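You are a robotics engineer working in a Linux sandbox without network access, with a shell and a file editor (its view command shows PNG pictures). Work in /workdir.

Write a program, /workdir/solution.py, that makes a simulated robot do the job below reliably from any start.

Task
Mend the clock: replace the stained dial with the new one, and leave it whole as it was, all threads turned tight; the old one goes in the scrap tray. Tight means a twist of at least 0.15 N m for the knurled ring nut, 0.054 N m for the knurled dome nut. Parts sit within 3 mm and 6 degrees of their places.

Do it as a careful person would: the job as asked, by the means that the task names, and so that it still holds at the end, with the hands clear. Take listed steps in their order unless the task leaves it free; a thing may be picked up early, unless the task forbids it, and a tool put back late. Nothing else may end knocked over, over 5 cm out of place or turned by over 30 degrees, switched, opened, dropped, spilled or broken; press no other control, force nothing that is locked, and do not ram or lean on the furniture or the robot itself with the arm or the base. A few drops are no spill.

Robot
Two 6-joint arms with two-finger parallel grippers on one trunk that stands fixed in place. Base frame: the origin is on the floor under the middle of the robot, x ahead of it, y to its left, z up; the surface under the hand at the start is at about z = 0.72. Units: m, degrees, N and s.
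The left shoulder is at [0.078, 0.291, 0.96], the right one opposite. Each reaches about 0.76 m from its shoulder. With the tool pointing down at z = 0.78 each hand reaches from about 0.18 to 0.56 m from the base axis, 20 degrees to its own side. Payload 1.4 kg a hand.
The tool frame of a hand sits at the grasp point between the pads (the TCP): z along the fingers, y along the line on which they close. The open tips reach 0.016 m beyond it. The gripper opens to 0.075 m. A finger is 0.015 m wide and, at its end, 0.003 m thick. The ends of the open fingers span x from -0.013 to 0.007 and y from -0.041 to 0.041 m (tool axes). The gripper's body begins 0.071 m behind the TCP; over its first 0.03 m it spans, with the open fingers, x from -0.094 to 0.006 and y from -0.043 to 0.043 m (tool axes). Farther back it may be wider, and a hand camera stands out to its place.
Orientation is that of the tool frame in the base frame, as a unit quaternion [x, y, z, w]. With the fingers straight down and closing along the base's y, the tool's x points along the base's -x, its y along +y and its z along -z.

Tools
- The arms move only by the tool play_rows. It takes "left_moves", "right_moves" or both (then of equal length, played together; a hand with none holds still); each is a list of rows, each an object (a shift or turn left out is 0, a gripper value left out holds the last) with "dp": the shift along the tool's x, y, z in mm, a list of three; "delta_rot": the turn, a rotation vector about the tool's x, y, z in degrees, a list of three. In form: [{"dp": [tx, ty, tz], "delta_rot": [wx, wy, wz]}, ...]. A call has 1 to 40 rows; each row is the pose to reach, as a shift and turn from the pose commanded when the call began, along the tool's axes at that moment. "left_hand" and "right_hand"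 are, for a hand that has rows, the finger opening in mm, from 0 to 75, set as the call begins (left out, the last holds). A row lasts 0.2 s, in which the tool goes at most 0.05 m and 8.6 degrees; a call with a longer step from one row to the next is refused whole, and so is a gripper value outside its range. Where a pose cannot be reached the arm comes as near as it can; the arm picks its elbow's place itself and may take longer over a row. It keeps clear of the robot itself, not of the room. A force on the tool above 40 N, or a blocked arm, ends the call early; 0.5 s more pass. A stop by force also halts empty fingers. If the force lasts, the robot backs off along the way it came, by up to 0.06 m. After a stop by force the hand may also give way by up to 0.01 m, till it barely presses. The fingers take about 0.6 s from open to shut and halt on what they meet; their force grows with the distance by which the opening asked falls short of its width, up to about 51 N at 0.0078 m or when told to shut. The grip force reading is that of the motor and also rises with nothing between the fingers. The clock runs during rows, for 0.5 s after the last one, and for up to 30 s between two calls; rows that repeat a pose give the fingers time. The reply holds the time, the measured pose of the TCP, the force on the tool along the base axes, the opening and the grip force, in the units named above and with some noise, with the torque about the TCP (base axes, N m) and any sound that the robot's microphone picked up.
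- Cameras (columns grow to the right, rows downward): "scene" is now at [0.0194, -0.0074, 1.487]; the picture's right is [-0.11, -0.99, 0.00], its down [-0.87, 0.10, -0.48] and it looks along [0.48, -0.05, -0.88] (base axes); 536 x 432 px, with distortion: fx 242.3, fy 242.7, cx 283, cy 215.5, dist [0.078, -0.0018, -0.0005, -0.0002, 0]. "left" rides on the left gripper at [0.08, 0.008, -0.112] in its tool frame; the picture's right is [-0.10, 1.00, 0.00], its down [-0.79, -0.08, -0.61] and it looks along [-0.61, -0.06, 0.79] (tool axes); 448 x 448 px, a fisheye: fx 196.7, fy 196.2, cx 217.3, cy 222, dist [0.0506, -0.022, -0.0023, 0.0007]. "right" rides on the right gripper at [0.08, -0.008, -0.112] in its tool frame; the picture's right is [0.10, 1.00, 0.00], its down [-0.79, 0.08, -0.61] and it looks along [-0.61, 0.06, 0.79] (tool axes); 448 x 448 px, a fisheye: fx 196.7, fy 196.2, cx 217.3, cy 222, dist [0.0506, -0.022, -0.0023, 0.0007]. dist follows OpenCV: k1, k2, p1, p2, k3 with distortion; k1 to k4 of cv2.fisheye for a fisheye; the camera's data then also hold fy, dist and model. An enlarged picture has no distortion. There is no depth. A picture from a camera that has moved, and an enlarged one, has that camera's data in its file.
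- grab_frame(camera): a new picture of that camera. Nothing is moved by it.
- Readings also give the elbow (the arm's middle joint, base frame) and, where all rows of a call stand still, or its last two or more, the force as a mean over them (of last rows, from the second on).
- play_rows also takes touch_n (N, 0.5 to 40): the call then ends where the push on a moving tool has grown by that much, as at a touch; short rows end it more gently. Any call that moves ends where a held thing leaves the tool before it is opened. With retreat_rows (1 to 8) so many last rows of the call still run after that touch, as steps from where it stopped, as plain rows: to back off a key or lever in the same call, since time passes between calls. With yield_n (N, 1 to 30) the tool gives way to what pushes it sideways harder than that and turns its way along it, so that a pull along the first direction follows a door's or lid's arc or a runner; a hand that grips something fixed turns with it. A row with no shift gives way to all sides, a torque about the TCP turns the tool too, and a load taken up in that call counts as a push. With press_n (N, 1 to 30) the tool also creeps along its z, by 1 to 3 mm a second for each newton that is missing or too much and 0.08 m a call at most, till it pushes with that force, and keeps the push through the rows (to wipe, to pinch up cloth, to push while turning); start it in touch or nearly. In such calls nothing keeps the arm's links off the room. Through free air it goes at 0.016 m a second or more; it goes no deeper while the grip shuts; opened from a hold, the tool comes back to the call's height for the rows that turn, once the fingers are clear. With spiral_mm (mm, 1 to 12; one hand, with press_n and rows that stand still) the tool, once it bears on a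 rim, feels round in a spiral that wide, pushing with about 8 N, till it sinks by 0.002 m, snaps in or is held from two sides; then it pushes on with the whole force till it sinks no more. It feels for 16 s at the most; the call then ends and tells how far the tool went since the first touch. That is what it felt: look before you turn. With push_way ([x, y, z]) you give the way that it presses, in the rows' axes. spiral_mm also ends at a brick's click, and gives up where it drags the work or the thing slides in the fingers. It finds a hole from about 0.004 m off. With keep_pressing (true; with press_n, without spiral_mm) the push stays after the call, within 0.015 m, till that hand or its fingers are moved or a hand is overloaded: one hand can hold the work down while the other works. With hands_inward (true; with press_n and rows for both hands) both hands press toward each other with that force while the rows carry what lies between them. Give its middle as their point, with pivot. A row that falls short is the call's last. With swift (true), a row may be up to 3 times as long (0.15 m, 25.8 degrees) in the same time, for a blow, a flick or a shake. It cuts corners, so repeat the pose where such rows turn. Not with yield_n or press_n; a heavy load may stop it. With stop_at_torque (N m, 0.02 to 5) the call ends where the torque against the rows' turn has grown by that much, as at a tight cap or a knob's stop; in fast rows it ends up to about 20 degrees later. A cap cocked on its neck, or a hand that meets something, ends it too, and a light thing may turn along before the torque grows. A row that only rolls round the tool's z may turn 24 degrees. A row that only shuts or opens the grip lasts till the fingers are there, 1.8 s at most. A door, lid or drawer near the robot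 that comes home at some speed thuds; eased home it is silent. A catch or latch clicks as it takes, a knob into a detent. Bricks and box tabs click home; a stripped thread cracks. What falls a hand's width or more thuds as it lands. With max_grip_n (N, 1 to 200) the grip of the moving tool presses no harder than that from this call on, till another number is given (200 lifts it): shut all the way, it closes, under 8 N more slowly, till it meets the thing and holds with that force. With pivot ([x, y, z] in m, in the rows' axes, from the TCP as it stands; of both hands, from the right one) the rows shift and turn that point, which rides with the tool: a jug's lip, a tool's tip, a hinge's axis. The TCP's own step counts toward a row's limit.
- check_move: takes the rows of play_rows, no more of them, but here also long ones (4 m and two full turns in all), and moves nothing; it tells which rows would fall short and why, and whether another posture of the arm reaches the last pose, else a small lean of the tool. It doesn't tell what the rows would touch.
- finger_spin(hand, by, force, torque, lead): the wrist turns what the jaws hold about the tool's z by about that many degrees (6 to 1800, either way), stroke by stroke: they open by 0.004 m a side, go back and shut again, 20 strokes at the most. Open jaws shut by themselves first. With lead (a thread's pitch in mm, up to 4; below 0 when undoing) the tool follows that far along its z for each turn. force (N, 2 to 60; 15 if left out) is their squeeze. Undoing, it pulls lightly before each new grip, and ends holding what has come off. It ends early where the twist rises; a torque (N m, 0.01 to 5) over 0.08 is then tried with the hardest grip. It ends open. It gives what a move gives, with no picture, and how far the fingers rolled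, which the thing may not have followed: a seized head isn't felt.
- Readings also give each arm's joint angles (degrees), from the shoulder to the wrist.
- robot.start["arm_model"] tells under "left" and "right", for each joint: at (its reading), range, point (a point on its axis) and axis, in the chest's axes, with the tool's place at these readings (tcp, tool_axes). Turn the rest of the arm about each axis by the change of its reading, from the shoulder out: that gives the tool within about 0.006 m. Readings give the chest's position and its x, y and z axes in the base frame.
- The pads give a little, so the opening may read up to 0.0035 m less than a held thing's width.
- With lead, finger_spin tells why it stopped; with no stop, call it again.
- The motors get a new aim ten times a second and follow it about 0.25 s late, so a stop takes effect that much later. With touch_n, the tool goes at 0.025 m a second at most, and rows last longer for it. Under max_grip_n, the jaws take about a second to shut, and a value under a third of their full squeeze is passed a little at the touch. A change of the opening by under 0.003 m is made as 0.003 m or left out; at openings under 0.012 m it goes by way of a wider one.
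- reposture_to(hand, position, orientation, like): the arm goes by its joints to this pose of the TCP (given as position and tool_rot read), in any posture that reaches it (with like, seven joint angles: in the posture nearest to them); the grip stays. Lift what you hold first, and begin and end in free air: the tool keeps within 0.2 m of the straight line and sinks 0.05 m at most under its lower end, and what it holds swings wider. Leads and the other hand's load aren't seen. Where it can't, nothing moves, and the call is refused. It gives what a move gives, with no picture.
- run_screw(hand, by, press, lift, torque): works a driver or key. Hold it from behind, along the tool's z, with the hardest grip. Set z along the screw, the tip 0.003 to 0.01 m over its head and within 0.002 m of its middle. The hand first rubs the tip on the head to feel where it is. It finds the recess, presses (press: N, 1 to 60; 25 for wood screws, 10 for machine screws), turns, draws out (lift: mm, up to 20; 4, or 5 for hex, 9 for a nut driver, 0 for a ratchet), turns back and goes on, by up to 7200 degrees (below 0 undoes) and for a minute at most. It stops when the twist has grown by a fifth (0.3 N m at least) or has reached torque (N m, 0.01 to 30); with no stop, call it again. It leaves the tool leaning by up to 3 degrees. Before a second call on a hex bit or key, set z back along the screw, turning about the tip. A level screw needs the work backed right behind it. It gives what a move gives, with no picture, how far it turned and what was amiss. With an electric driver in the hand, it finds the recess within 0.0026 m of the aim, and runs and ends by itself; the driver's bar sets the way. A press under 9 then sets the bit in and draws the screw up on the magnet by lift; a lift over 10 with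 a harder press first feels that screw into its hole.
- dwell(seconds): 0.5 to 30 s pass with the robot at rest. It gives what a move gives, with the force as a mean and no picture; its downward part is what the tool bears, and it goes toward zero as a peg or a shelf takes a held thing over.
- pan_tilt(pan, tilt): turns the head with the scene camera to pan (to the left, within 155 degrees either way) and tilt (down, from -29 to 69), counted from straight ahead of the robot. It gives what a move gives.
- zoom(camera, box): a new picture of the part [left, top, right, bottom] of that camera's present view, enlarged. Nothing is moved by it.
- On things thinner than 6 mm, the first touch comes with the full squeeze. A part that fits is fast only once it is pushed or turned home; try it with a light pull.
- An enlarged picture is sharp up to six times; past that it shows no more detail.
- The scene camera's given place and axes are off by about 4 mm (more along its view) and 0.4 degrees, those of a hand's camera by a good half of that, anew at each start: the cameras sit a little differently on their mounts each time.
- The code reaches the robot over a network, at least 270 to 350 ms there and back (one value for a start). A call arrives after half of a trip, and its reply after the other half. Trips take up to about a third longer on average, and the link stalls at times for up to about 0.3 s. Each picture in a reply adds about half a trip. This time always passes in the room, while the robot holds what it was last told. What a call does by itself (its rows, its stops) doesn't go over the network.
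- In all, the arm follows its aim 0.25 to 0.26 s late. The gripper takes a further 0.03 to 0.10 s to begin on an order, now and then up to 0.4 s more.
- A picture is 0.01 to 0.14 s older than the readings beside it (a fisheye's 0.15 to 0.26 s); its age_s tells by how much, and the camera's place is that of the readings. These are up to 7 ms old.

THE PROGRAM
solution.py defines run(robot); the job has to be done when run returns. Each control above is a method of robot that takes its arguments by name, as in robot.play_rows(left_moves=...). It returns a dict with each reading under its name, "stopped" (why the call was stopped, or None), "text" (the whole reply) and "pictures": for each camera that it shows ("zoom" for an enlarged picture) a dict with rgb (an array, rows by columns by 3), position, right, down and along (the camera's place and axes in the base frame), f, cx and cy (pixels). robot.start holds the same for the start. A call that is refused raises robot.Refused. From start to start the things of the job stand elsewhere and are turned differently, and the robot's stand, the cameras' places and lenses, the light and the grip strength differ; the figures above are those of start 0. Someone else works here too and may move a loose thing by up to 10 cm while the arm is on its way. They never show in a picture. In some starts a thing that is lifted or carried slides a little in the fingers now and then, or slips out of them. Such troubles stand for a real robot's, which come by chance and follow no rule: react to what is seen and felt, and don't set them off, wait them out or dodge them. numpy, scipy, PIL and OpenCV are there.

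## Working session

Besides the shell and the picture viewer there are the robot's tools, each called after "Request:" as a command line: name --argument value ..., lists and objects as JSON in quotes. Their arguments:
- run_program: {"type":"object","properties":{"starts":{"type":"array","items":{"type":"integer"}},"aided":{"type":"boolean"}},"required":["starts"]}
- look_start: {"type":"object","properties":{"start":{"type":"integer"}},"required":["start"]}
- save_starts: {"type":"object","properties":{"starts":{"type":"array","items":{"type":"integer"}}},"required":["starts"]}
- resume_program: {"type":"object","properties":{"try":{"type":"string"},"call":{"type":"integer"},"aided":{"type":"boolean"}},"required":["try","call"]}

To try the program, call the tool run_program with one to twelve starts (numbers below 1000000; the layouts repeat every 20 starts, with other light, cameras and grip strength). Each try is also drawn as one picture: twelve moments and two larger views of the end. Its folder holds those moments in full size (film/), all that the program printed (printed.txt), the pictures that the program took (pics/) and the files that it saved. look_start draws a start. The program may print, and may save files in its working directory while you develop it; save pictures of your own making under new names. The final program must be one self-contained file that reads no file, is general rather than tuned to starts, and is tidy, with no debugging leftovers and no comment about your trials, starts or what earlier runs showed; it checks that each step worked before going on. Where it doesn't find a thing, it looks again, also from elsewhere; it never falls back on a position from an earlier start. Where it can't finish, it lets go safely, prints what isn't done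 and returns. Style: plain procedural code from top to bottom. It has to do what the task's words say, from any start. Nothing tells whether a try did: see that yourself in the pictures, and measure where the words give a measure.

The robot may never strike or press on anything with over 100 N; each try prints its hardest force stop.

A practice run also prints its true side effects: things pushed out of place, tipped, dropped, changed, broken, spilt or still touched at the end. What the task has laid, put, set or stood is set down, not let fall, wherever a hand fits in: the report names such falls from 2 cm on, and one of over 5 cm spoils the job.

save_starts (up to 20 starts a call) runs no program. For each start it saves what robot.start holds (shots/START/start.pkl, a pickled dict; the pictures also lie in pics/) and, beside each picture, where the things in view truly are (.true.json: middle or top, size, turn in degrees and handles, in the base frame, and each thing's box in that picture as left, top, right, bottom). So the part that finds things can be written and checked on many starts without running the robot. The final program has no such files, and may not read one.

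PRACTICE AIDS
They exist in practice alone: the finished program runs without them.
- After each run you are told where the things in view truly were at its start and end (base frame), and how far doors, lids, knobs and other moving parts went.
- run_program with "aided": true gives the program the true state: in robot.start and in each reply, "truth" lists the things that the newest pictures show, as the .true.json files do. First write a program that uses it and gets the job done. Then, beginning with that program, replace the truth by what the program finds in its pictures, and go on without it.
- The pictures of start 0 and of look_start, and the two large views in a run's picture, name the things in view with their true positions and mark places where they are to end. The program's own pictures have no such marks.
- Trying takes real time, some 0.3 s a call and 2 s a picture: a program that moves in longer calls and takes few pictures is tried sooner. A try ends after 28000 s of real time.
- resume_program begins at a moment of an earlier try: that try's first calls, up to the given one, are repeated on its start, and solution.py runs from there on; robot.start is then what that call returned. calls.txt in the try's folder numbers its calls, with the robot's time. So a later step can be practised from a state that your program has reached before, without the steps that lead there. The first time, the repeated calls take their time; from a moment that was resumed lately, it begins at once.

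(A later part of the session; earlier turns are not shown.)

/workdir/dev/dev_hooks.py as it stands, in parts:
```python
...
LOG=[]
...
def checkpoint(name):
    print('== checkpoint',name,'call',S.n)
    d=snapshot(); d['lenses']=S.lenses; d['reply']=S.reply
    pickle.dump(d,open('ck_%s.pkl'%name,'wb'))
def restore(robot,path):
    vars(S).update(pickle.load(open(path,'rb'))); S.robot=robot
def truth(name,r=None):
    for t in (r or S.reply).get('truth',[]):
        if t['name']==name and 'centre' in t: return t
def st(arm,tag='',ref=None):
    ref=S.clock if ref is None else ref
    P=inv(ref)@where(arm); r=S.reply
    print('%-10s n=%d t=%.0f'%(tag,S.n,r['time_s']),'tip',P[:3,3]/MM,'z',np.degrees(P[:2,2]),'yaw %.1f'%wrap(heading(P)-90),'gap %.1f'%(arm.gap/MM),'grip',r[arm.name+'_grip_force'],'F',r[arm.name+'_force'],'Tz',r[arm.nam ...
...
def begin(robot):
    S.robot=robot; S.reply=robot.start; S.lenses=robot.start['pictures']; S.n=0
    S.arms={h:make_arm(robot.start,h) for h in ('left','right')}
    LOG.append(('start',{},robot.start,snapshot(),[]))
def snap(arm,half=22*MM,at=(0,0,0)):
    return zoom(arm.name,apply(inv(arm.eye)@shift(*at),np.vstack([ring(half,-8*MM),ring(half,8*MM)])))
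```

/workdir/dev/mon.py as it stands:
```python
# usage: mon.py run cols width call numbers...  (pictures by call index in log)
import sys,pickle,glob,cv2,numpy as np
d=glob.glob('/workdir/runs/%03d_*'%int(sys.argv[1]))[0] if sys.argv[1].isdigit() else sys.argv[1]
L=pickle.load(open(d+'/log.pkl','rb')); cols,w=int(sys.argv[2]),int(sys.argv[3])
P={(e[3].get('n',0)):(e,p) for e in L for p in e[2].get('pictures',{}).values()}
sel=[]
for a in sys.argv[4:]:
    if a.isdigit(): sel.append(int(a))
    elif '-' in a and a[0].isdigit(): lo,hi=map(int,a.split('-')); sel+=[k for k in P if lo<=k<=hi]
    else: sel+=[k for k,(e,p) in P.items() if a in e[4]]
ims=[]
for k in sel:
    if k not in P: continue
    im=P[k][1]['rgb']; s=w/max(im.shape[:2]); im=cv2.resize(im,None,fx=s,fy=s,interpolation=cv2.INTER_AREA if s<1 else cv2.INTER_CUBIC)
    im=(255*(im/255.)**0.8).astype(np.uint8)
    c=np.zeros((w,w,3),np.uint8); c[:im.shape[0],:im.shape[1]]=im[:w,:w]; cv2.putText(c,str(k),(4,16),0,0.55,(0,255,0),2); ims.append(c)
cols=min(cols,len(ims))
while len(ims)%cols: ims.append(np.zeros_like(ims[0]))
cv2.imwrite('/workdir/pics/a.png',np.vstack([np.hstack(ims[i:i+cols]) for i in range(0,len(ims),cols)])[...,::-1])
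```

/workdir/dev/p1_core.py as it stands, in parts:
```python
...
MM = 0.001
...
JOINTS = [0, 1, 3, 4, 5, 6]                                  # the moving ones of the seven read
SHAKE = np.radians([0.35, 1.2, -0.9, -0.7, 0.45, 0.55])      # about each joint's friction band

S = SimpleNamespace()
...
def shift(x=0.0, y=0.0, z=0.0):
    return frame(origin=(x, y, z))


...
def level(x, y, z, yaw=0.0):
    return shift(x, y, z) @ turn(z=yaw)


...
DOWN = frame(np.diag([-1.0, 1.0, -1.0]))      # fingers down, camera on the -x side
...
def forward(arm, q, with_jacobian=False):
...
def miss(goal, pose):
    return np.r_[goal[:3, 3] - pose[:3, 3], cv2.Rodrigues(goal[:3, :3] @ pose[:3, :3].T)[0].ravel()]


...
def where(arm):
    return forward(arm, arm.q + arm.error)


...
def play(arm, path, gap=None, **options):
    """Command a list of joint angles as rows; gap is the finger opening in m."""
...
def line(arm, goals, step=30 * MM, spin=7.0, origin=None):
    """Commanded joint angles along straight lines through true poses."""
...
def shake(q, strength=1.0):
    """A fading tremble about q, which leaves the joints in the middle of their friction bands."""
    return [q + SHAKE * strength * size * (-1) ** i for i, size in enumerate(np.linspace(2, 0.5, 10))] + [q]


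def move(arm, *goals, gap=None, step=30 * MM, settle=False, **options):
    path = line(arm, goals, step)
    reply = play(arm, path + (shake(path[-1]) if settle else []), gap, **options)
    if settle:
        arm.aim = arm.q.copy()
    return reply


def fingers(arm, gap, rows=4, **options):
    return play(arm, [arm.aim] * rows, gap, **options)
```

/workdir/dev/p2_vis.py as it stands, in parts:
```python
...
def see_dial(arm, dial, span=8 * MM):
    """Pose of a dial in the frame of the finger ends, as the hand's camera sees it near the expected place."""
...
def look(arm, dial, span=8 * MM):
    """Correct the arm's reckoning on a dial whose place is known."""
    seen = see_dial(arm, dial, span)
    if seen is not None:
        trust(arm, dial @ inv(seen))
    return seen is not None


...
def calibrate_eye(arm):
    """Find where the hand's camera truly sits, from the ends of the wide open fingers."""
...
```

```bash
cd /workdir/dev; cat > e6.py <<'EOF'
def hub(z,x=0,y=0): return S.clock@level(x,y,z,90)@DOWN
def main(robot):
    begin(robot); L,R=S.arms['left'],S.arms['right']
    t=truth('stained dial'); S.clock=level(*t['centre'][:2],0.7535,t['yaw'])
    move(L,level(0.3,0.3,0.92)@DOWN)
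    move(R,hub(0.10))
    look(R,S.clock,30*MM); st(R); print(np.degrees(R.error))
    move(R,hub(0.07,0.0,-0.13))
    print(calibrate_eye(R))
    move(R,hub(0.06),gap=40*MM); look(R,S.clock); st(R); print(np.degrees(R.error))
    G=hub(0.05); q=line(R,[G])[-1]; rng=np.random.default_rng(0)
    def sh(n,a,b,sg=1): return [q+SHAKE*sg*size*(-1)**i for i,size in enumerate(np.linspace(a,b,n))]+[q]
    for name,qs in dict(a=sh(10,2,.5),b=sh(14,2,.3),c=sh(10,1.5,.5),d=sh(10,2,.5,np.array([1,1,1,-1,1,1])*0.8),e=sh(10,2,.5,np.array([1.6,1,1.3,1.3,1,1])),f=sh(8,2,1),g=sh(20,1.8,.8)).items():
        E=[];V=[]
        for k in range(7):
            d=rng.normal(size=3)*0.003
            play(R,line(R,[shift(*d)@G])*2)
            play(R,[q]+qs); E.append(miss(forward(R,R.q),forward(R,q))[:3]/MM)
            if name in 'ae':
                s=see_dial(R,S.clock); V.append(miss(S.clock@inv(s),G)[:3]/MM)
        print(name,'mean',np.mean(E,0),'sd',np.std(E,0), (np.mean(V,0),np.std(V,0)) if V else '')
    for k in range(4):
        move(R,hub(0.065),settle=True); a=R.aim=line(R,[hub(0.065)])[-1]; q0=R.q.copy()
        move(R,hub(0.045),step=2*MM); print('lag',np.degrees(R.aim-R.q),'dq',np.degrees(R.aim-a),'pre',np.degrees(a-q0))
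    move(R,hub(0.02),settle=True); look(R,S.clock); st(R)
    for k in range(2):
        r=move(R,hub(-0.03),step=2*MM,touch_n=4); look(R,S.clock); st(R,'touch')
        r=play(R,[R.aim]*6,press_n=4); look(R,S.clock); st(R,'press')
        r=play(R,[R.aim]*3); look(R,S.clock); st(R,'rest')
        move(R,hub(0.02),settle=True); look(R,S.clock); st(R)
EOF
cat p1_core.py p2_vis.py dev_hooks.py e6.py > ../solution.py
```

```text
(no output)
```

Request:
run_program --starts '[2,3,5]' --aided true

```text
start 2: the program ran to its end; ended at 312 s after 146 calls; force stops 0; side effects: none; picture: runs/010_start2/film.png
truly, at the start (base frame, m): new dial middle [0.442, 0.132, 0.727], turned 98.0 degrees; knurled ring nut middle [0.42, -0.09, 0.757], turned -90.0 degrees; hour hand middle [0.432, -0.09, 0.765], turned -90.0 degrees; minute hand middle [0.439, -0.09, 0.774], turned -90.0 degrees; knurled dome nut middle [0.42, -0.09, 0.784], turned -90.0 degrees; stained dial middle [0.42, -0.09, 0.757], turned -90.0 degrees; scrap tray top [0.49, -0.35, 0.724], turned -90.0 degrees; onyx clock case middle [0.414, -0.09, 0.752], turned -90.0 degrees; scrap tray middle [0.49, -0.35, 0.734], turned -90.0 degrees; rose attar vial middle [0.41, 0.395, 0.75], turned -78.0 degrees; leaflet middle [0.691, 0.013, 0.853], turned -85.0 degrees; round gem middle [0.42, -0.56, 0.726], turned -90.0 degrees; khus attar vial middle [0.36, 0.475, 0.75], turned -55.0 degrees
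truly, at the end (base frame, m): new dial middle [0.442, 0.132, 0.727], turned 98.0 degrees; knurled ring nut middle [0.42, -0.09, 0.757], turned -90.0 degrees; hour hand middle [0.432, -0.09, 0.765], turned -90.0 degrees; minute hand middle [0.439, -0.09, 0.774], turned -90.0 degrees; knurled dome nut middle [0.42, -0.09, 0.784], turned -90.0 degrees; stained dial middle [0.42, -0.09, 0.757], turned -90.0 degrees; scrap tray top [0.49, -0.35, 0.724], turned -90.0 degrees; onyx clock case middle [0.414, -0.09, 0.752], turned -90.0 degrees; rose attar vial middle [0.41, 0.395, 0.75], turned -78.0 degrees; khus attar vial middle [0.36, 0.475, 0.75], turned -55.0 degrees; scrap tray middle [0.49, -0.35, 0.734], turned -90.0 degrees; leaflet middle [0.691, 0.013, 0.853], turned -85.0 degrees; jasmine attar vial middle [0.49, 0.475, 0.75], turned -110.0 degrees; attar gift stand middle [0.44, 0.655, 0.732], turned -90.0 degrees
 [0.04 0.59] yaw 0.1 gap 40.0 grip 0.1 F [-4.3, -2.2, 0.7] Tz -0.03
[-0.4   2.28 -3.75  3.93  0.93  0.23]
a mean [-1.36 -0.51 -1.52] sd [0.76 0.64 0.76] (array([-1.24, -0.95, -1.47]), array([0.73, 0.52, 0.82]))
b mean [-1.18 -0.17 -1.54] sd [0.54 0.4  0.79] 
c mean [-1.26  0.04 -1.  ] sd [0.8  0.91 1.23] 
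d mean [-1.75 -0.51 -1.67] sd [1.01 0.39 0.76] 
e mean [-1.2   0.01 -0.8 ] sd [0.37 0.44 1.  ] (array([-0.81, -1.02, -0.74]), array([0.3 , 0.74, 1.02]))
f mean [-2.61 -0.78 -1.87] sd [1.34 0.66 1.08] 
g mean [-1.25 -0.31 -1.04] sd [0.92 0.59 0.61] 
lag [-0.03  0.82  0.27 -0.19 -0.03  0.08] dq [-0.    1.47  2.1  -3.56  0.   -0.  ] pre [-0.06 -0.48  0.71 -0.47 -0.02  0.05]
lag [-0.11  0.64  0.7  -0.62 -0.13 -0.01] dq [-0.    1.47  2.1  -3.56  0.   -0.  ] pre [-0.08 -0.2   0.44 -0.41 -0.13 -0.02]
lag [-0.27  0.59  0.68 -0.74 -0.05 -0.01] dq [-0.    1.47  2.1  -3.56  0.   -0.  ] pre [-0.16 -0.29  0.37 -0.29 -0.04  0.06]
lag [-0.13  0.62  0.45 -0.31 -0.01  0.06] dq [ 0.    1.47  2.1  -3.56  0.    0.  ] pre [-0.08 -0.11 -0.17  0.17  0.06  0.07]
           n=130 t=285 tip [ 1.3  -2.03 19.11] z [ 0.06 -0.52] yaw -0.0 gap 40.0 grip 0.0 F [3.6, 1.1, -0.6] Tz 0.05
   [131 play_rows t=290] ["stopped in row 18 (right hand): the force on the tool changed by as much as was asked; the commanded pose now lies on the row's line, as far along as the tool got"]
touch      n=132 t=290 tip [-1.45  3.3   0.49] z [-0.37  0.38] yaw -0.0 gap 40.0 grip 0.1 F [-0.4, 0.0, 2.0] Tz 0.01
press      n=134 t=293 tip [-1.44  3.31  0.46] z [-0.36  0.39] yaw -0.0 gap 40.0 grip 0.2 F [-3.0, -2.8, 5.2] Tz 0.02
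rest       n=136 t=295 tip [-1.45  3.3   0.46] z [-0.36  0.38] yaw -0.0 gap 40.0 grip 0.1 F [-2.2, -2.0, 4.6] Tz -0.02
           n=138 t=299 tip [-0.9  -1.29  2.35] z [ 0.14 -0.46] yaw -0.0 gap 40.0 grip 0.0 F [2.2, 1.4, -0.7] Tz -0.04
   [139 play_rows t=303] ["stopped in row 11 (right hand): the force on the tool changed by as much as was asked; the commanded pose now lies on the row's line, as far along as the tool got"]
touch      n=140 t=303 tip [-3.46  3.62  0.52] z [-0.41  0.71] yaw -0.0 gap 40.0 grip 0.0 F [0.0, 0.2, 1.8] Tz 0.02
press      n=142 t=305 tip [-3.46  3.61  0.5 ] z [-0.42  0.71] yaw -0.0 gap 40.0 grip 0.0 F [0.2, -1.0, 3.2] Tz -0.01
rest       n=144 t=308 tip [-3.47  3.61  0.52] z [-0.44  0.71] yaw -0.0 gap 40.0 grip 0.2 F [-0.6, -1.0, 4.2] Tz -0.01
           n=146 t=311 tip [-0.55 -0.65  5.09] z [-0.05 -0.17] yaw 0.1 gap 40.0 grip 0.0 F [-1.7, -0.6, 0.0] Tz -0.01

start 3: the program crashed; ended at 1 s after 1 calls; force stops 0; side effects: none; picture: runs/010_start3/film.png
truly, at the start (base frame, m): new dial middle [0.397, 0.371, 0.727], turned -177.0 degrees; knurled ring nut middle [0.47, 0.06, 0.757], turned -90.0 degrees; knurled dome nut middle [0.47, 0.06, 0.784], turned -90.0 degrees; stained dial middle [0.47, 0.06, 0.757], turned -90.0 degrees; scrap tray top [0.54, -0.2, 0.724], turned -90.0 degrees; onyx clock case middle [0.464, 0.06, 0.752], turned -90.0 degrees; scrap tray middle [0.54, -0.2, 0.734], turned -90.0 degrees; round gem middle [0.47, -0.41, 0.726], turned -90.0 degrees; rose attar vial middle [0.46, 0.545, 0.75], turned -78.0 degrees; drop gem middle [0.398, -0.479, 0.726], turned 60.0 degrees
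truly, at the end (base frame, m): new dial middle [0.397, 0.371, 0.727], turned -177.0 degrees; knurled ring nut middle [0.47, 0.06, 0.757], turned -90.0 degrees; knurled dome nut middle [0.47, 0.06, 0.784], turned -90.0 degrees; stained dial middle [0.47, 0.06, 0.757], turned -90.0 degrees; scrap tray top [0.54, -0.2, 0.724], turned -90.0 degrees; onyx clock case middle [0.464, 0.06, 0.752], turned -90.0 degrees; scrap tray middle [0.54, -0.2, 0.734], turned -90.0 degrees; rose attar vial middle [0.46, 0.545, 0.75], turned -78.0 degrees; khus attar vial middle [0.41, 0.625, 0.75], turned -55.0 degrees; round gem middle [0.47, -0.41, 0.726], turned -90.0 degrees; drop gem middle [0.398, -0.479, 0.726], turned 60.0 degrees; jasmine attar vial middle [0.54, 0.625, 0.75], turned -110.0 degrees
Traceback (most recent call last):
  File "solution.py", line 481, in run
    try: main(robot)
         ~~~~^^^^^^^
  File "solution.py", line 495, in main
    move(R,hub(0.10))
    ~~~~^^^^^^^^^^^^^
  File "solution.py", line 199, in move
    path = line(arm, goals, step)
  File "solution.py", line 187, in line
    raise Trouble("a pose is beyond the %s arm's reach" % arm.name)
<run_path>.Trouble: a pose is beyond the right arm's reach

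start 5: the program ran to its end; ended at 317 s after 146 calls; force stops 0; side effects: none; picture: runs/010_start5/film.png
truly, at the start (base frame, m): new dial middle [0.357, 0.1, 0.727], turned 129.0 degrees; knurled ring nut middle [0.32, -0.09, 0.757], turned -90.0 degrees; hour hand middle [0.332, -0.09, 0.765], turned -90.0 degrees; minute hand middle [0.339, -0.09, 0.774], turned -90.0 degrees; knurled dome nut middle [0.32, -0.09, 0.784], turned -90.0 degrees; stained dial middle [0.32, -0.09, 0.757], turned -90.0 degrees; scrap tray top [0.39, -0.35, 0.724], turned -90.0 degrees; onyx clock case middle [0.314, -0.09, 0.752], turned -90.0 degrees; scrap tray middle [0.39, -0.35, 0.734], turned -90.0 degrees; leaflet middle [0.628, -0.188, 0.853], turned -87.0 degrees; round gem middle [0.32, -0.56, 0.726], turned -90.0 degrees; rose attar vial middle [0.31, 0.395, 0.75], turned -78.0 degrees; small round gem middle [0.32, -0.63, 0.726], turned -90.0 degrees; drop gem middle [0.248, -0.629, 0.726], turned 60.0 degrees; square gem middle [0.39, -0.63, 0.726], turned -110.0 degrees
truly, at the end (base frame, m): new dial middle [0.357, 0.1, 0.727], turned 129.0 degrees; knurled ring nut middle [0.32, -0.09, 0.757], turned -90.0 degrees; hour hand middle [0.331, -0.09, 0.765], turned -90.0 degrees; minute hand middle [0.339, -0.09, 0.774], turned -90.0 degrees; knurled dome nut middle [0.32, -0.09, 0.784], turned -90.0 degrees; stained dial middle [0.32, -0.09, 0.757], turned -90.0 degrees; scrap tray top [0.39, -0.35, 0.724], turned -90.0 degrees; onyx clock case middle [0.314, -0.09, 0.752], turned -90.0 degrees; rose attar vial middle [0.31, 0.395, 0.75], turned -78.0 degrees; khus attar vial middle [0.26, 0.475, 0.75], turned -55.0 degrees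; jasmine attar vial middle [0.39, 0.475, 0.75], turned -110.0 degrees; scrap tray middle [0.39, -0.35, 0.734], turned -90.0 degrees; leaflet middle [0.628, -0.188, 0.853], turned -87.0 degrees; attar gift stand middle [0.34, 0.655, 0.732], turned -90.0 degrees
 [-0.12  0.57] yaw 0.2 gap 39.9 grip 0.1 F [-3.0, -1.4, 0.2] Tz -0.03
[ 0.5  -0.84  0.97 -1.6   0.14 -2.25]
a mean [-1.47 -0.46 -0.94] sd [0.69 0.81 0.62] (array([-1.49, -1.3 , -1.18]), array([0.65, 0.79, 0.66]))
b mean [-1.59 -0.48 -0.48] sd [0.55 0.39 0.5 ] 
c mean [-1.16 -0.45 -0.74] sd [0.7  0.32 0.76] 
d mean [-0.98 -0.59 -0.69] sd [0.59 0.79 0.35] 
e mean [-1.42 -0.06 -0.36] sd [0.46 0.64 0.88] (array([-0.95, -1.5 , -0.56]), array([0.53, 0.65, 0.99]))
f mean [-2.05 -0.5  -0.44] sd [0.55 0.54 0.38] 
g mean [-1.15 -0.69 -0.66] sd [0.61 0.29 0.18] 
lag [-0.06  0.6   0.36 -0.53  0.06  0.09] dq [ 0.    2.14  1.81 -3.95  0.    0.  ] pre [-0.06 -0.1   0.15 -0.46  0.04  0.09]
lag [-0.05  0.49  0.48 -0.32 -0.13  0.1 ] dq [-0.    2.14  1.81 -3.95  0.   -0.  ] pre [ 0.04  0.04 -0.1  -0.05 -0.12  0.12]
lag [-0.04  0.58  0.49 -0.39 -0.03 -0.11] dq [ 0.    2.14  1.81 -3.95  0.    0.  ] pre [ 0.01 -0.18  0.18 -0.04 -0.03 -0.1 ]
lag [-0.08  0.6   0.27 -0.22  0.09  0.02] dq [ 0.    2.14  1.81 -3.95  0.    0.  ] pre [-0.04 -0.22 -0.23  0.32  0.06  0.07]
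           n=130 t=290 tip [ 2.26 -1.88 19.03] z [ 0.24 -0.47] yaw 0.2 gap 39.9 grip 0.2 F [-0.9, -0.4, -0.3] Tz 0.05
   [131 play_rows t=294] ["stopped in row 15 (right hand): the force on the tool changed by as much as was asked; the commanded pose now lies on the row's line, as far along as the tool got"]
touch      n=132 t=294 tip [-1.73  3.79  0.31] z [-0.35  0.52] yaw -0.1 gap 39.9 grip 0.0 F [0.4, 0.0, 1.7] Tz 0.02
press      n=134 t=297 tip [-1.74  3.79  0.28] z [-0.36  0.54] yaw -0.1 gap 39.9 grip 0.1 F [-0.4, 0.2, 4.8] Tz 0.03
rest       n=136 t=299 tip [-1.72  3.79  0.29] z [-0.33  0.56] yaw -0.1 gap 39.9 grip 0.0 F [-0.1, -0.9, 4.6] Tz -0.01
           n=138 t=303 tip [-0.51 -0.9   9.4 ] z [ 0.16 -0.17] yaw -0.1 gap 39.9 grip 0.1 F [-0.7, -0.4, 0.1] Tz 0.0
   [139 play_rows t=307] ["stopped in row 11 (right hand): the force on the tool changed by as much as was asked; the commanded pose now lies on the row's line, as far along as the tool got"]
touch      n=140 t=307 tip [-2.65  2.14  0.27] z [-0.24  0.44] yaw -0.1 gap 39.9 grip 0.1 F [0.8, 0.2, 2.1] Tz 0.03
press      n=142 t=310 tip [-2.68  2.12  0.27] z [-0.25  0.44] yaw -0.1 gap 39.9 grip 0.3 F [-0.6, -1.1, 3.6] Tz -0.02
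rest       n=144 t=312 tip [-2.66  2.16  0.24] z [-0.21  0.44] yaw -0.1 gap 39.9 grip 0.3 F [0.0, -0.2, 3.7] Tz -0.01
           n=146 t=316 tip [ 0.24 -1.7   9.52] z [-0.02 -0.14] yaw 0.1 gap 39.9 grip 0.0 F [-0.8, -0.2, 0.6] Tz -0.02
```

```bash
cd /workdir/dev; python3 - <<'EOF'
s=open('p1_core.py').read()
s=s.replace('''SHAKE = np.radians([0.35, 1.2, -0.9, -0.7, 0.45, 0.55]) ''','''SHAKE = np.radians([0.45, 1.2, -1.0, -0.8, 0.45, 0.55]) ''')
s=s.replace("np.linspace(2, 0.5, 10)","np.linspace(1.9, 0.4, 14)")
s=s.replace('''    if settle:
        arm.aim = arm.q.copy()
''','''    if settle:
        arm.aim += (arm.q - arm.aim) * (1.0 if settle == 1 else settle)
''')
open('p1_core.py','w').write(s)
EOF
cat > e7.py <<'EOF'
def hub(z,x=0,y=0,yaw=0): return S.clock@level(x,y,z,90+yaw)@DOWN
def servo(arm,G,tol=(1,1,0.8),tries=6):
    for k in range(tries):
        move(arm,G,settle=1 if k==0 else 0.6,step=10*MM); look(arm,S.clock); st(arm,'servo')
        if (np.abs(miss(G,where(arm))[:3])<np.array(tol)*MM).all(): break
def tr(name): 
    for e in LOG[::-1]:
        t=truth(name,e[2])
        if t: print('   ',name,t['centre'],t['yaw'],t['tilt'],t['foot_top_z']); return
def arc(arm,z0,z1,y0,y1,n=None):
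    n=n or int(abs(y1-y0)/7)+1
    return [hub(z0+(z1-z0)*s,yaw=y0+(y1-y0)*s) for s in np.arange(1,n+1)/n]
def main(robot):
    begin(robot); L,R=S.arms['left'],S.arms['right']
    t=truth('stained dial'); S.clock=level(*t['centre'][:2],0.7535,t['yaw'])
    move(L,level(0.3,0.3,0.92)@DOWN)
    move(R,hub(0.10))
    look(R,S.clock,30*MM)
    move(R,hub(0.07,0.0,-0.13))
    print(calibrate_eye(R))
    move(R,hub(0.06),gap=36*MM); look(R,S.clock); st(R); print(np.degrees(R.error))
    y0,y1=-70,110
    move(R,hub(0.05,yaw=y0)); look(R,S.clock); st(R)
    z=26*MM
    for k in range(8):
        servo(R,hub(z,yaw=y0))
        fingers(R,0,max_grip_n=20,rows=5); look(R,S.clock); st(R,'shut'); snap(R); tr('knurled dome nut')
        if k==0:
            checkpoint('dome')
            for a in range(1,9):
                move(R,hub(z,yaw=y0+a*.7)); print(a,np.degrees(R.aim-R.q),S.reply['right_torque'])
        move(R,*arc(R,z,z+1*MM,y0+6,y1)); look(R,S.clock); st(R,'turned'); tr('knurled dome nut'); tr('minute hand')
        z0=(inv(S.clock)@where(R))[2,3]
        move(R,hub(z+18*MM,yaw=y1),step=3*MM); look(R,S.clock); st(R,'pulled'); tr('knurled dome nut'); snap(R)
        if (inv(S.clock)@where(R))[2,3]>z0+4*MM: break
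        move(R,hub(z,yaw=y1),step=6*MM)
        fingers(R,36*MM); z+=0.4*MM
        move(R,*arc(R,z,z,y1,y0)); look(R,S.clock); st(R,'back')
    move(R,hub(0.06,yaw=y1)); move(R,hub(0.06,yaw=0)); look(R,S.clock); st(R); snap(R); snap(R,at=(0,0,0.03))
    checkpoint('domeoff')
EOF
cat p1_core.py p2_vis.py dev_hooks.py e7.py > ../solution.py
```

```text
(no output)
```

Request:
run_program --starts '[2]' --aided true

```text
start 2: the program ran to its end; ended at 355 s after 171 calls; force stops 0; side effects: none; picture: runs/011_start2/film.png
truly, at the start (base frame, m): new dial middle [0.442, 0.132, 0.727], turned 98.0 degrees; knurled ring nut middle [0.42, -0.09, 0.757], turned -90.0 degrees; hour hand middle [0.432, -0.09, 0.765], turned -90.0 degrees; minute hand middle [0.439, -0.09, 0.774], turned -90.0 degrees; knurled dome nut middle [0.42, -0.09, 0.784], turned -90.0 degrees; stained dial middle [0.42, -0.09, 0.757], turned -90.0 degrees; scrap tray top [0.49, -0.35, 0.724], turned -90.0 degrees; onyx clock case middle [0.414, -0.09, 0.752], turned -90.0 degrees; scrap tray middle [0.49, -0.35, 0.734], turned -90.0 degrees; rose attar vial middle [0.41, 0.395, 0.75], turned -78.0 degrees; leaflet middle [0.691, 0.013, 0.853], turned -85.0 degrees; round gem middle [0.42, -0.56, 0.726], turned -90.0 degrees; khus attar vial middle [0.36, 0.475, 0.75], turned -55.0 degrees
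truly, at the end (base frame, m): new dial middle [0.442, 0.132, 0.727], turned 98.0 degrees; knurled ring nut middle [0.42, -0.09, 0.757], turned -90.0 degrees; hour hand middle [0.432, -0.09, 0.765], turned -90.0 degrees; minute hand middle [0.439, -0.09, 0.774], turned -90.0 degrees; knurled dome nut middle [0.42, -0.09, 0.787], turned -87.0 degrees; stained dial middle [0.42, -0.09, 0.757], turned -90.0 degrees; scrap tray top [0.49, -0.35, 0.724], turned -90.0 degrees; onyx clock case middle [0.414, -0.09, 0.752], turned -90.0 degrees; rose attar vial middle [0.41, 0.395, 0.75], turned -78.0 degrees; khus attar vial middle [0.36, 0.475, 0.75], turned -55.0 degrees; leaflet middle [0.691, 0.013, 0.853], turned -85.0 degrees; scrap tray middle [0.49, -0.35, 0.734], turned -90.0 degrees; jasmine attar vial middle [0.49, 0.475, 0.75], turned -110.0 degrees; attar gift stand middle [0.44, 0.655, 0.732], turned -90.0 degrees
ned     n=129 t=265 tip [-1.99 -0.76 28.9 ] z [-0.66 -0.71] yaw 109.2 gap 13.0 grip 19.5 F [1.5, 1.3, 0.0] Tz -0.07
    knurled dome nut [0.42, -0.09, 0.786] -87.0 0 [0.78, 0.792]
    minute hand [0.439, -0.09, 0.774] -90.0 0 [0.77, 0.778]
pulled     n=131 t=268 tip [-1.97 -0.83 29.01] z [-0.6  -0.88] yaw 110.1 gap 13.0 grip 20.1 F [1.8, 0.4, -4.7] Tz -0.05
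    knurled dome nut [0.42, -0.09, 0.786] -86.0 0 [0.78, 0.792]
back       n=136 t=278 tip [-2.04 -1.88 26.15] z [ 0.73 -0.57] yaw -69.1 gap 36.0 grip 0.1 F [3.7, 1.6, -1.1] Tz 0.07
servo      n=138 t=283 tip [ 0.56  0.87 28.14] z [-0.13  0.12] yaw -69.9 gap 36.0 grip 0.1 F [-0.8, 0.5, -0.4] Tz -0.02
shut       n=140 t=287 tip [ 0.87  0.34 28.06] z [-0.06 -0.04] yaw -70.0 gap 13.0 grip 20.3 F [1.8, 1.8, -0.4] Tz -0.02
    knurled dome nut [0.42, -0.09, 0.786] -86.0 0 [0.78, 0.792]
turned     n=143 t=295 tip [-0.81 -0.37 28.63] z [-0.53 -0.6 ] yaw 109.2 gap 13.0 grip 19.7 F [0.0, 1.3, 1.3] Tz -0.07
    knurled dome nut [0.42, -0.09, 0.786] 93.0 0 [0.78, 0.792]
    minute hand [0.439, -0.09, 0.774] -90.0 0 [0.77, 0.778]
pulled     n=145 t=297 tip [-0.87 -0.38 28.53] z [-0.5 -0.7] yaw 109.5 gap 13.0 grip 20.3 F [-0.2, -0.4, -6.7] Tz -0.06
    knurled dome nut [0.42, -0.09, 0.786] 94.0 0 [0.78, 0.792]
back       n=150 t=308 tip [-1.77 -1.31 27.79] z [ 0.78 -0.61] yaw -69.4 gap 36.0 grip 0.2 F [3.0, 0.7, -1.7] Tz 0.05
servo      n=152 t=313 tip [ 1.68  0.14 29.1 ] z [-0.05 -0.21] yaw -70.2 gap 36.0 grip 0.1 F [-0.8, -1.0, -0.3] Tz -0.01
servo      n=154 t=317 tip [-0.35 -0.09 29.03] z [0.09 0.09] yaw -70.1 gap 36.0 grip 0.2 F [-0.1, -0.1, -0.5] Tz 0.02
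shut       n=156 t=322 tip [-0.42 -0.08 28.37] z [0.07 0.17] yaw -70.1 gap 13.2 grip 20.3 F [1.1, 1.4, 0.3] Tz 0.0
    knurled dome nut [0.42, -0.09, 0.786] 94.0 0 [0.78, 0.792]
turned     n=159 t=329 tip [ 0.39  0.08 28.62] z [-0.22 -0.59] yaw 109.0 gap 13.0 grip 20.0 F [2.0, 2.3, 2.0] Tz -0.05
    knurled dome nut [0.42, -0.09, 0.787] -87.0 0 [0.781, 0.793]
    minute hand [0.439, -0.09, 0.774] -90.0 0 [0.77, 0.778]
pulled     n=161 t=332 tip [ 0.41  0.06 28.76] z [-0.2  -0.68] yaw 109.3 gap 13.0 grip 19.9 F [0.7, 0.9, -5.1] Tz -0.05
    knurled dome nut [0.42, -0.09, 0.787] -87.0 0 [0.781, 0.793]
back       n=166 t=342 tip [-2.68 -2.15 28.22] z [ 0.77 -0.4 ] yaw -69.3 gap 36.0 grip 0.0 F [3.6, 0.4, -0.5] Tz 0.04
           n=169 t=353 tip [-3.95  0.46 57.42] z [ 0.08 -0.23] yaw 0.7 gap 36.0 grip 0.0 F [5.3, 3.3, -0.8] Tz 0.03
== checkpoint domeoff call 171
```

```bash
cd /workdir; head -24 runs/011_start2/printed.txt; grep -E "pulled|dome" runs/011_start2/printed.txt | cut -c1-100 | awk 'NR%5==4 || NR%5==0' | head -16;  python3 dev/mon.py 11 3 448 snap; python3 dev/mon.py 11 3 448 157 170 171
```

```text
eye right [[  4.45  38.25   0.  ]
 [  4.75 -40.25   0.  ]] 1.046636960850959 [-1.89  1.36  5.68]
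True
           n=8 t=10 tip [-1.27 -4.81 68.87] z [0.08 0.38] yaw 0.2 gap 36.0 grip 0.1 F [-4.4, -2.2, 0.8] Tz -0.04
[-0.41  2.3  -3.79  3.93  0.86  0.19]
           n=10 t=14 tip [ 1.18 -4.69 45.55] z [ 0.65 -0.82] yaw -69.2 gap 36.0 grip 0.0 F [0.9, 1.5, 0.1] Tz 0.03
servo      n=12 t=19 tip [ 0.99  0.76 26.56] z [0.16 0.06] yaw -70.0 gap 36.0 grip 0.0 F [-0.7, 0.5, 0.0] Tz 0.01
shut       n=14 t=22 tip [ 1.15  0.44 26.45] z [ 0.19 -0.01] yaw -70.0 gap 13.0 grip 19.7 F [-1.4, -2.1, 0.6] Tz 0.0
    knurled dome nut [0.42, -0.09, 0.784] -90.0 0 [0.778, 0.79]
== checkpoint dome call 15
1 [-0.01  0.14 -0.08 -0.1  -0.16 -0.57] [-0.01, -0.03, -0.05]
2 [-0.06  0.25 -0.3   0.04 -0.15 -1.15] [-0.01, 0.03, -0.06]
3 [-0.04  0.32 -0.43  0.11 -0.08 -1.49] [0.01, 0.05, -0.11]
4 [-0.04  0.41 -0.61  0.3  -0.06 -1.38] [0.03, 0.04, -0.13]
5 [-0.08  0.48 -0.71  0.44 -0.16 -1.28] [0.0, 0.07, -0.1]
6 [ 0.14  0.42 -0.69  0.38 -0.07 -1.19] [0.0, -0.06, -0.14]
7 [-0.11  0.53 -0.77  0.44 -0.15 -1.59] [-0.03, 0.06, -0.13]
8 [-0.06  0.46 -0.65  0.34 -0.06 -1.29] [0.03, 0.02, -0.14]
turned     n=25 t=38 tip [-1.09 -0.46 26.81] z [-0.54 -0.78] yaw 108.8 gap 13.0 grip 19.9 F [0.8, 1.2, 0.3] Tz -0.05
    knurled dome nut [0.42, -0.09, 0.784] 88.0 0 [0.778, 0.79]
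    minute hand [0.439, -0.09, 0.774] -90.0 0 [0.77, 0.778]
pulled     n=27 t=41 tip [-1.07 -0.48 26.87] z [-0.62 -0.7 ] yaw 109.4 gap 13.0 grip 20.1 F [3.0, 2.1, -4.0] Tz -0.06
    knurled dome nut [0.42, -0.09, 0.784] 90.0 0 [0.778, 0.79]
back       n=32 t=52 tip [-2.63 -4.62 23.51] z [ 0.8  -0.65] yaw -69.1 gap 36.0 grip 0.1 F [2.9, 1.7, -0.6] Tz 0.05
pulled     n=27 t=41 tip [-1.07 -0.48 26.87] z [-0.62 -0.7 ] yaw 109.4 gap 13.0 grip 20.1 F [3.0, 2.
    knurled dome nut [0.42, -0.09, 0.784] 90.0 0 [0.778, 0.79]
    knurled dome nut [0.42, -0.09, 0.785] -88.0 0 [0.779, 0.791]
    knurled dome nut [0.42, -0.09, 0.785] -88.0 0 [0.779, 0.791]
    knurled dome nut [0.42, -0.09, 0.785] 92.0 0 [0.779, 0.791]
    knurled dome nut [0.42, -0.09, 0.785] -88.0 0 [0.779, 0.791]
    knurled dome nut [0.42, -0.09, 0.786] 93.0 0 [0.78, 0.792]
pulled     n=107 t=215 tip [-0.1  -0.16 27.9 ] z [-0.29 -0.83] yaw 109.7 gap 13.0 grip 20.0 F [0.3, 
pulled     n=131 t=268 tip [-1.97 -0.83 29.01] z [-0.6  -0.88] yaw 110.1 gap 13.0 grip 20.1 F [1.8, 
    knurled dome nut [0.42, -0.09, 0.786] -86.0 0 [0.78, 0.792]
    knurled dome nut [0.42, -0.09, 0.786] 94.0 0 [0.78, 0.792]
    knurled dome nut [0.42, -0.09, 0.786] 94.0 0 [0.78, 0.792]
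== checkpoint domeoff call 171
```

View /workdir/pics/a.png

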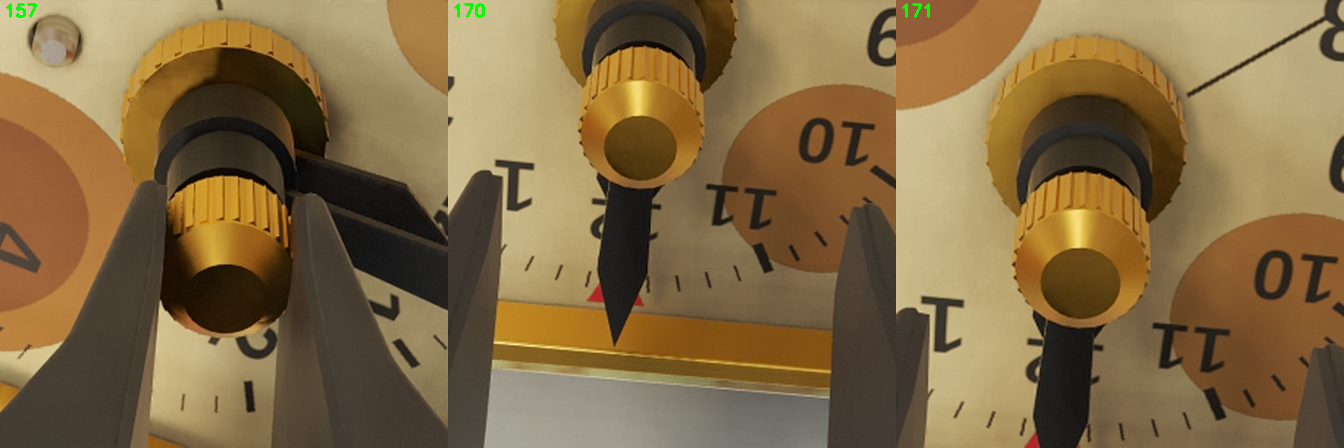

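```bash
cd /workdir/dev; sed -n '1,/^def main/p' e7.py | head -n -1 > e_common.py; cat > e8.py <<'EOF'
def main(robot):
    restore(robot,'/workdir/runs/011_start2/ck_domeoff.pkl'); L,R=S.arms['left'],S.arms['right']
    y0,y1=-70,110
    move(R,hub(0.04,yaw=y0)); look(R,S.clock); st(R)
    z=29*MM
    for k in range(8):
        servo(R,hub(z,yaw=y0),tol=(1.2,1.2,1))
        fingers(R,0,max_grip_n=20,rows=5); look(R,S.clock); st(R,'shut')
        z0=(inv(S.clock)@where(R))[2,3]
        move(R,*arc(R,z,z+10*MM,y0,y1)); look(R,S.clock); st(R,'turned'); tr('knurled dome nut')
        if (inv(S.clock)@where(R))[2,3]>z0+3*MM: break
        move(R,hub(z,yaw=y1),step=6*MM)
        fingers(R,36*MM); z+=0.35*MM
        move(R,*arc(R,z+5*MM,z+5*MM,y1,y0)); look(R,S.clock)
    snap(R)
    move(R,hub(0.06,yaw=y1),step=5*MM); snap(R); snap(R,at=(0,0,0.03)); move(R,hub(0.06,yaw=0)); look(R,S.clock); st(R); snap(R); snap(R,at=(0,0,0.03))
    checkpoint('domeoff')
    move(R,hub(0.06,0.125,-0.04)); move(R,hub(-0.01,0.125,-0.04)); look(R,S.clock); st(R); snap(R)
    move(R,hub(-0.05,0.125,-0.04),step=2*MM,touch_n=3); look(R,S.clock); st(R); snap(R); tr('knurled dome nut')
    fingers(R,30*MM); snap(R);  move(R,hub(0.0,0.125,-0.04),step=10*MM); snap(R,at=(0,0,0.03)); tr('knurled dome nut')
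    move(R,hub(0.06,0.125,-0.04)); move(R,hub(0.06,yaw=70));  look(R,S.clock); snap(R,35*MM,at=(0,0,0.04)); move(R,hub(0.045)); look(R,S.clock)
    servo(R,hub(18*MM))
    checkpoint('minute')
    fingers(R,0,max_grip_n=40,rows=5); look(R,S.clock); st(R,'shut'); snap(R)
    for k in range(1,14):
        move(R,hub(18*MM+k*7*MM),step=3*MM); look(R,S.clock); st(R,'pull'); print(np.degrees(R.aim-R.q)); tr('minute hand'); tr('onyx clock case')
        if (inv(S.clock)@where(R))[2,3]>24*MM or (miss(where(R),S.clock)[2]>30*MM): break
    snap(R,35*MM)
EOF
cat p1_core.py p2_vis.py dev_hooks.py e_common.py e8.py > ../solution.py; tail -2 ../runs/011_start2/calls.txt
```

```text
170 354.0 s zoom
171 354.5 s zoom
```

Request:
resume_program --try "011_start2" --call 171 --aided true

```text
start 2: the program ran to its end; ended at 608 s after 121 calls; force stops 0; side effects: clock minute is still touched; picture: runs/012_start2/film.png
truly, at the start (base frame, m): new dial middle [0.442, 0.132, 0.727], turned 98.0 degrees; knurled ring nut middle [0.42, -0.09, 0.757], turned -90.0 degrees; hour hand middle [0.432, -0.09, 0.765], turned -90.0 degrees; minute hand middle [0.439, -0.09, 0.774], turned -90.0 degrees; knurled dome nut middle [0.42, -0.09, 0.784], turned -90.0 degrees; stained dial middle [0.42, -0.09, 0.757], turned -90.0 degrees; scrap tray top [0.49, -0.35, 0.724], turned -90.0 degrees; onyx clock case middle [0.414, -0.09, 0.752], turned -90.0 degrees; scrap tray middle [0.49, -0.35, 0.734], turned -90.0 degrees; rose attar vial middle [0.41, 0.395, 0.75], turned -78.0 degrees; leaflet middle [0.691, 0.013, 0.853], turned -85.0 degrees; round gem middle [0.42, -0.56, 0.726], turned -90.0 degrees; khus attar vial middle [0.36, 0.475, 0.75],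 turned -55.0 degrees
truly, at the end (base frame, m): new dial middle [0.442, 0.132, 0.727], turned 98.0 degrees; knurled ring nut middle [0.421, -0.09, 0.757], turned -90.0 degrees; hour hand middle [0.432, -0.09, 0.765], turned -90.0 degrees; minute hand middle [0.44, -0.09, 0.78], turned -90.0 degrees; knurled dome nut middle [0.384, -0.213, 0.726], turned -53.0 degrees; stained dial middle [0.421, -0.09, 0.757], turned -90.0 degrees; scrap tray top [0.49, -0.35, 0.724], turned -90.0 degrees; onyx clock case middle [0.415, -0.09, 0.752], turned -90.0 degrees; rose attar vial middle [0.41, 0.395, 0.75], turned -78.0 degrees; khus attar vial middle [0.36, 0.475, 0.75], turned -55.0 degrees; scrap tray middle [0.49, -0.35, 0.734], turned -90.0 degrees; leaflet middle [0.691, 0.013, 0.853], turned -85.0 degrees; jasmine attar vial middle [0.49, 0.475, 0.75], turned -110.0 degrees; attar gift stand middle [0.44, 0.655, 0.732], turned -90.0 degrees
   knurled dome nut [0.421, -0.09, 0.788] 55.0 0 [0.782, 0.794]
           n=251 t=544 tip [-6.28  1.39 59.8 ] z [0.01 0.34] yaw 1.1 gap 13.0 grip 20.2 F [3.8, 2.0, -0.1] Tz 0.03
== checkpoint domeoff call 253
           n=256 t=549 tip [122.38 -36.86  -2.  ] z [-0.21  1.15] yaw -0.1 gap 13.0 grip 20.0 F [0.8, 0.1, 0.9] Tz -0.01
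   [258 play_rows t=554] ["stopped in row 15 (right hand): the force on the tool changed by as much as was asked; the commanded pose now lies on the row's line, as far along as the tool got"]
           n=259 t=554 tip [123.11 -39.31 -29.39] z [-0.07  0.61] yaw -0.0 gap 13.0 grip 19.9 F [0.5, 0.2, 1.5] Tz -0.02
    knurled dome nut [0.384, -0.213, 0.726] -53.0 0 [0.72, 0.732]
    knurled dome nut [0.384, -0.213, 0.726] -53.0 0 [0.72, 0.732]
servo      n=272 t=573 tip [ 0.7  -1.92 18.85] z [ 0.02 -0.65] yaw -0.1 gap 30.0 grip 0.0 F [1.1, 0.8, -1.8] Tz 0.0
servo      n=274 t=578 tip [ 1.27  1.09 14.9 ] z [ 0.04 -0.12] yaw -0.2 gap 30.0 grip 0.1 F [-1.5, -0.5, -1.5] Tz -0.02
servo      n=276 t=582 tip [ 2.7  -0.87 16.49] z [ 0.05 -0.02] yaw -0.1 gap 30.0 grip 0.0 F [-1.5, -0.3, -0.7] Tz 0.0
servo      n=278 t=587 tip [-0.54  1.99 21.36] z [-0.1   0.42] yaw 0.0 gap 30.0 grip 0.2 F [-1.0, -0.3, -0.6] Tz -0.04
servo      n=280 t=592 tip [-0.06 -1.35 17.03] z [ 0.02 -0.23] yaw 0.1 gap 30.0 grip 0.1 F [-2.6, -1.1, 1.7] Tz 0.0
servo      n=282 t=597 tip [-0.51  1.77 18.55] z [-0.06  0.26] yaw -0.2 gap 30.0 grip 0.1 F [-1.4, 0.1, -0.5] Tz -0.03
== checkpoint minute call 282
shut       n=284 t=600 tip [-0.02  1.76 18.58] z [0.06 0.27] yaw -0.1 gap 11.8 grip 40.5 F [1.2, 0.1, 0.2] Tz 0.01
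pull       n=287 t=602 tip [-0.03  1.75 18.56] z [0.04 0.26] yaw -0.1 gap 11.8 grip 40.6 F [0.0, -1.0, -0.3] Tz 0.04
[ 0.   -0.62 -0.17  0.88 -0.17 -0.1 ]
    minute hand [0.44, -0.09, 0.774] -90.0 0 [0.77, 0.778]
    onyx clock case [0.415, -0.09, 0.752] -90.0 0 [0.72, 0.784]
pull       n=289 t=604 tip [-0.03  1.76 18.56] z [0.06 0.26] yaw -0.1 gap 11.8 grip 40.4 F [1.7, 0.9, -3.6] Tz 0.0
[ 0.07 -1.32 -0.65  2.11 -0.17 -0.07]
    minute hand [0.44, -0.09, 0.774] -90.0 0 [0.77, 0.778]
    onyx clock case [0.415, -0.09, 0.752] -90.0 0 [0.72, 0.784]
   [290 play_rows t=607] ['heard: pop']
pull       n=291 t=607 tip [ 0.09  1.42 24.56] z [0.18 0.09] yaw -0.1 gap 11.8 grip 40.2 F [1.0, 0.7, -2.1] Tz 0.02
[-0.   -1.53 -0.67  2.19 -0.2  -0.1 ]
    minute hand [0.44, -0.09, 0.78] -90.0 0 [0.776, 0.784]
    onyx clock case [0.415, -0.09, 0.752] -90.0 0 [0.72, 0.784]
```

```bash
cd /workdir; grep -vE "^servo" runs/012_start2/printed.txt | head -24 | cut -c1-170; python3 dev/mon.py 12 4 400 snap
```

```text
           n=173 t=358 tip [-0.64 -2.36 37.35] z [ 0.31 -0.23] yaw -69.3 gap 36.0 grip 0.1 F [0.0, 0.7, -1.1] Tz 0.02
shut       n=177 t=366 tip [ 1.09  0.39 29.32] z [ 0.14 -0.1 ] yaw -70.2 gap 13.2 grip 15.1 F [-0.1, 0.1, 0.1] Tz -0.01
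turned     n=179 t=373 tip [-1.06 -0.44 30.02] z [-0.87 -0.94] yaw 109.1 gap 13.0 grip 20.1 F [2.0, 3.4, 0.4] Tz -0.05
    knurled dome nut [0.42, -0.09, 0.787] 93.0 0 [0.781, 0.793]
shut       n=197 t=415 tip [-0.03 -0.   29.33] z [ 0.03 -0.01] yaw -70.0 gap 13.2 grip 15.3 F [0.0, 1.1, -0.2] Tz 0.02
turned     n=199 t=422 tip [ 0.06 -0.11 30.05] z [-0.58 -1.38] yaw 108.8 gap 13.0 grip 19.9 F [4.8, 3.1, -3.0] Tz -0.07
    knurled dome nut [0.42, -0.09, 0.788] -88.0 0 [0.781, 0.794]
shut       n=213 t=455 tip [ 0.34  0.15 31.05] z [-0.1   0.14] yaw -70.2 gap 13.2 grip 15.1 F [1.0, -0.4, -0.5] Tz -0.01
turned     n=215 t=462 tip [-0.34 -0.19 31.53] z [-0.62 -0.73] yaw 109.3 gap 13.0 grip 19.6 F [2.8, 2.3, 0.1] Tz -0.04
    knurled dome nut [0.42, -0.09, 0.788] 93.0 0 [0.782, 0.794]
shut       n=229 t=494 tip [-0.45 -0.12 31.68] z [-0.16 -0.13] yaw -70.0 gap 13.2 grip 15.2 F [-1.4, -0.7, 1.6] Tz -0.04
turned     n=231 t=501 tip [ 0.82  0.08 33.22] z [-0.68 -0.95] yaw 109.0 gap 13.0 grip 19.7 F [2.1, 2.1, -0.2] Tz -0.08
    knurled dome nut [0.42, -0.09, 0.79] -87.0 0 [0.783, 0.796]
shut       n=243 t=529 tip [ 0.2   0.17 29.88] z [-0.23  0.1 ] yaw -70.0 gap 13.2 grip 15.5 F [-3.9, -1.6, -0.3] Tz -0.08
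turned     n=245 t=536 tip [ 2.75  0.82 32.9 ] z [-0.16 -0.73] yaw 108.6 gap 13.2 grip 20.1 F [0.4, 0.8, 0.6] Tz -0.13
    knurled dome nut [0.421, -0.09, 0.788] 55.0 0 [0.782, 0.794]
           n=251 t=544 tip [-6.28  1.39 59.8 ] z [0.01 0.34] yaw 1.1 gap 13.0 grip 20.2 F [3.8, 2.0, -0.1] Tz 0.03
== checkpoint domeoff call 253
           n=256 t=549 tip [122.38 -36.86  -2.  ] z [-0.21  1.15] yaw -0.1 gap 13.0 grip 20.0 F [0.8, 0.1, 0.9] Tz -0.01
   [258 play_rows t=554] ["stopped in row 15 (right hand): the force on the tool changed by as much as was asked; the commanded pose now lies on the row's line, as far al
           n=259 t=554 tip [123.11 -39.31 -29.39] z [-0.07  0.61] yaw -0.0 gap 13.0 grip 19.9 F [0.5, 0.2, 1.5] Tz -0.02
    knurled dome nut [0.384, -0.213, 0.726] -53.0 0 [0.72, 0.732]
    knurled dome nut [0.384, -0.213, 0.726] -53.0 0 [0.72, 0.732]
== checkpoint minute call 282
```

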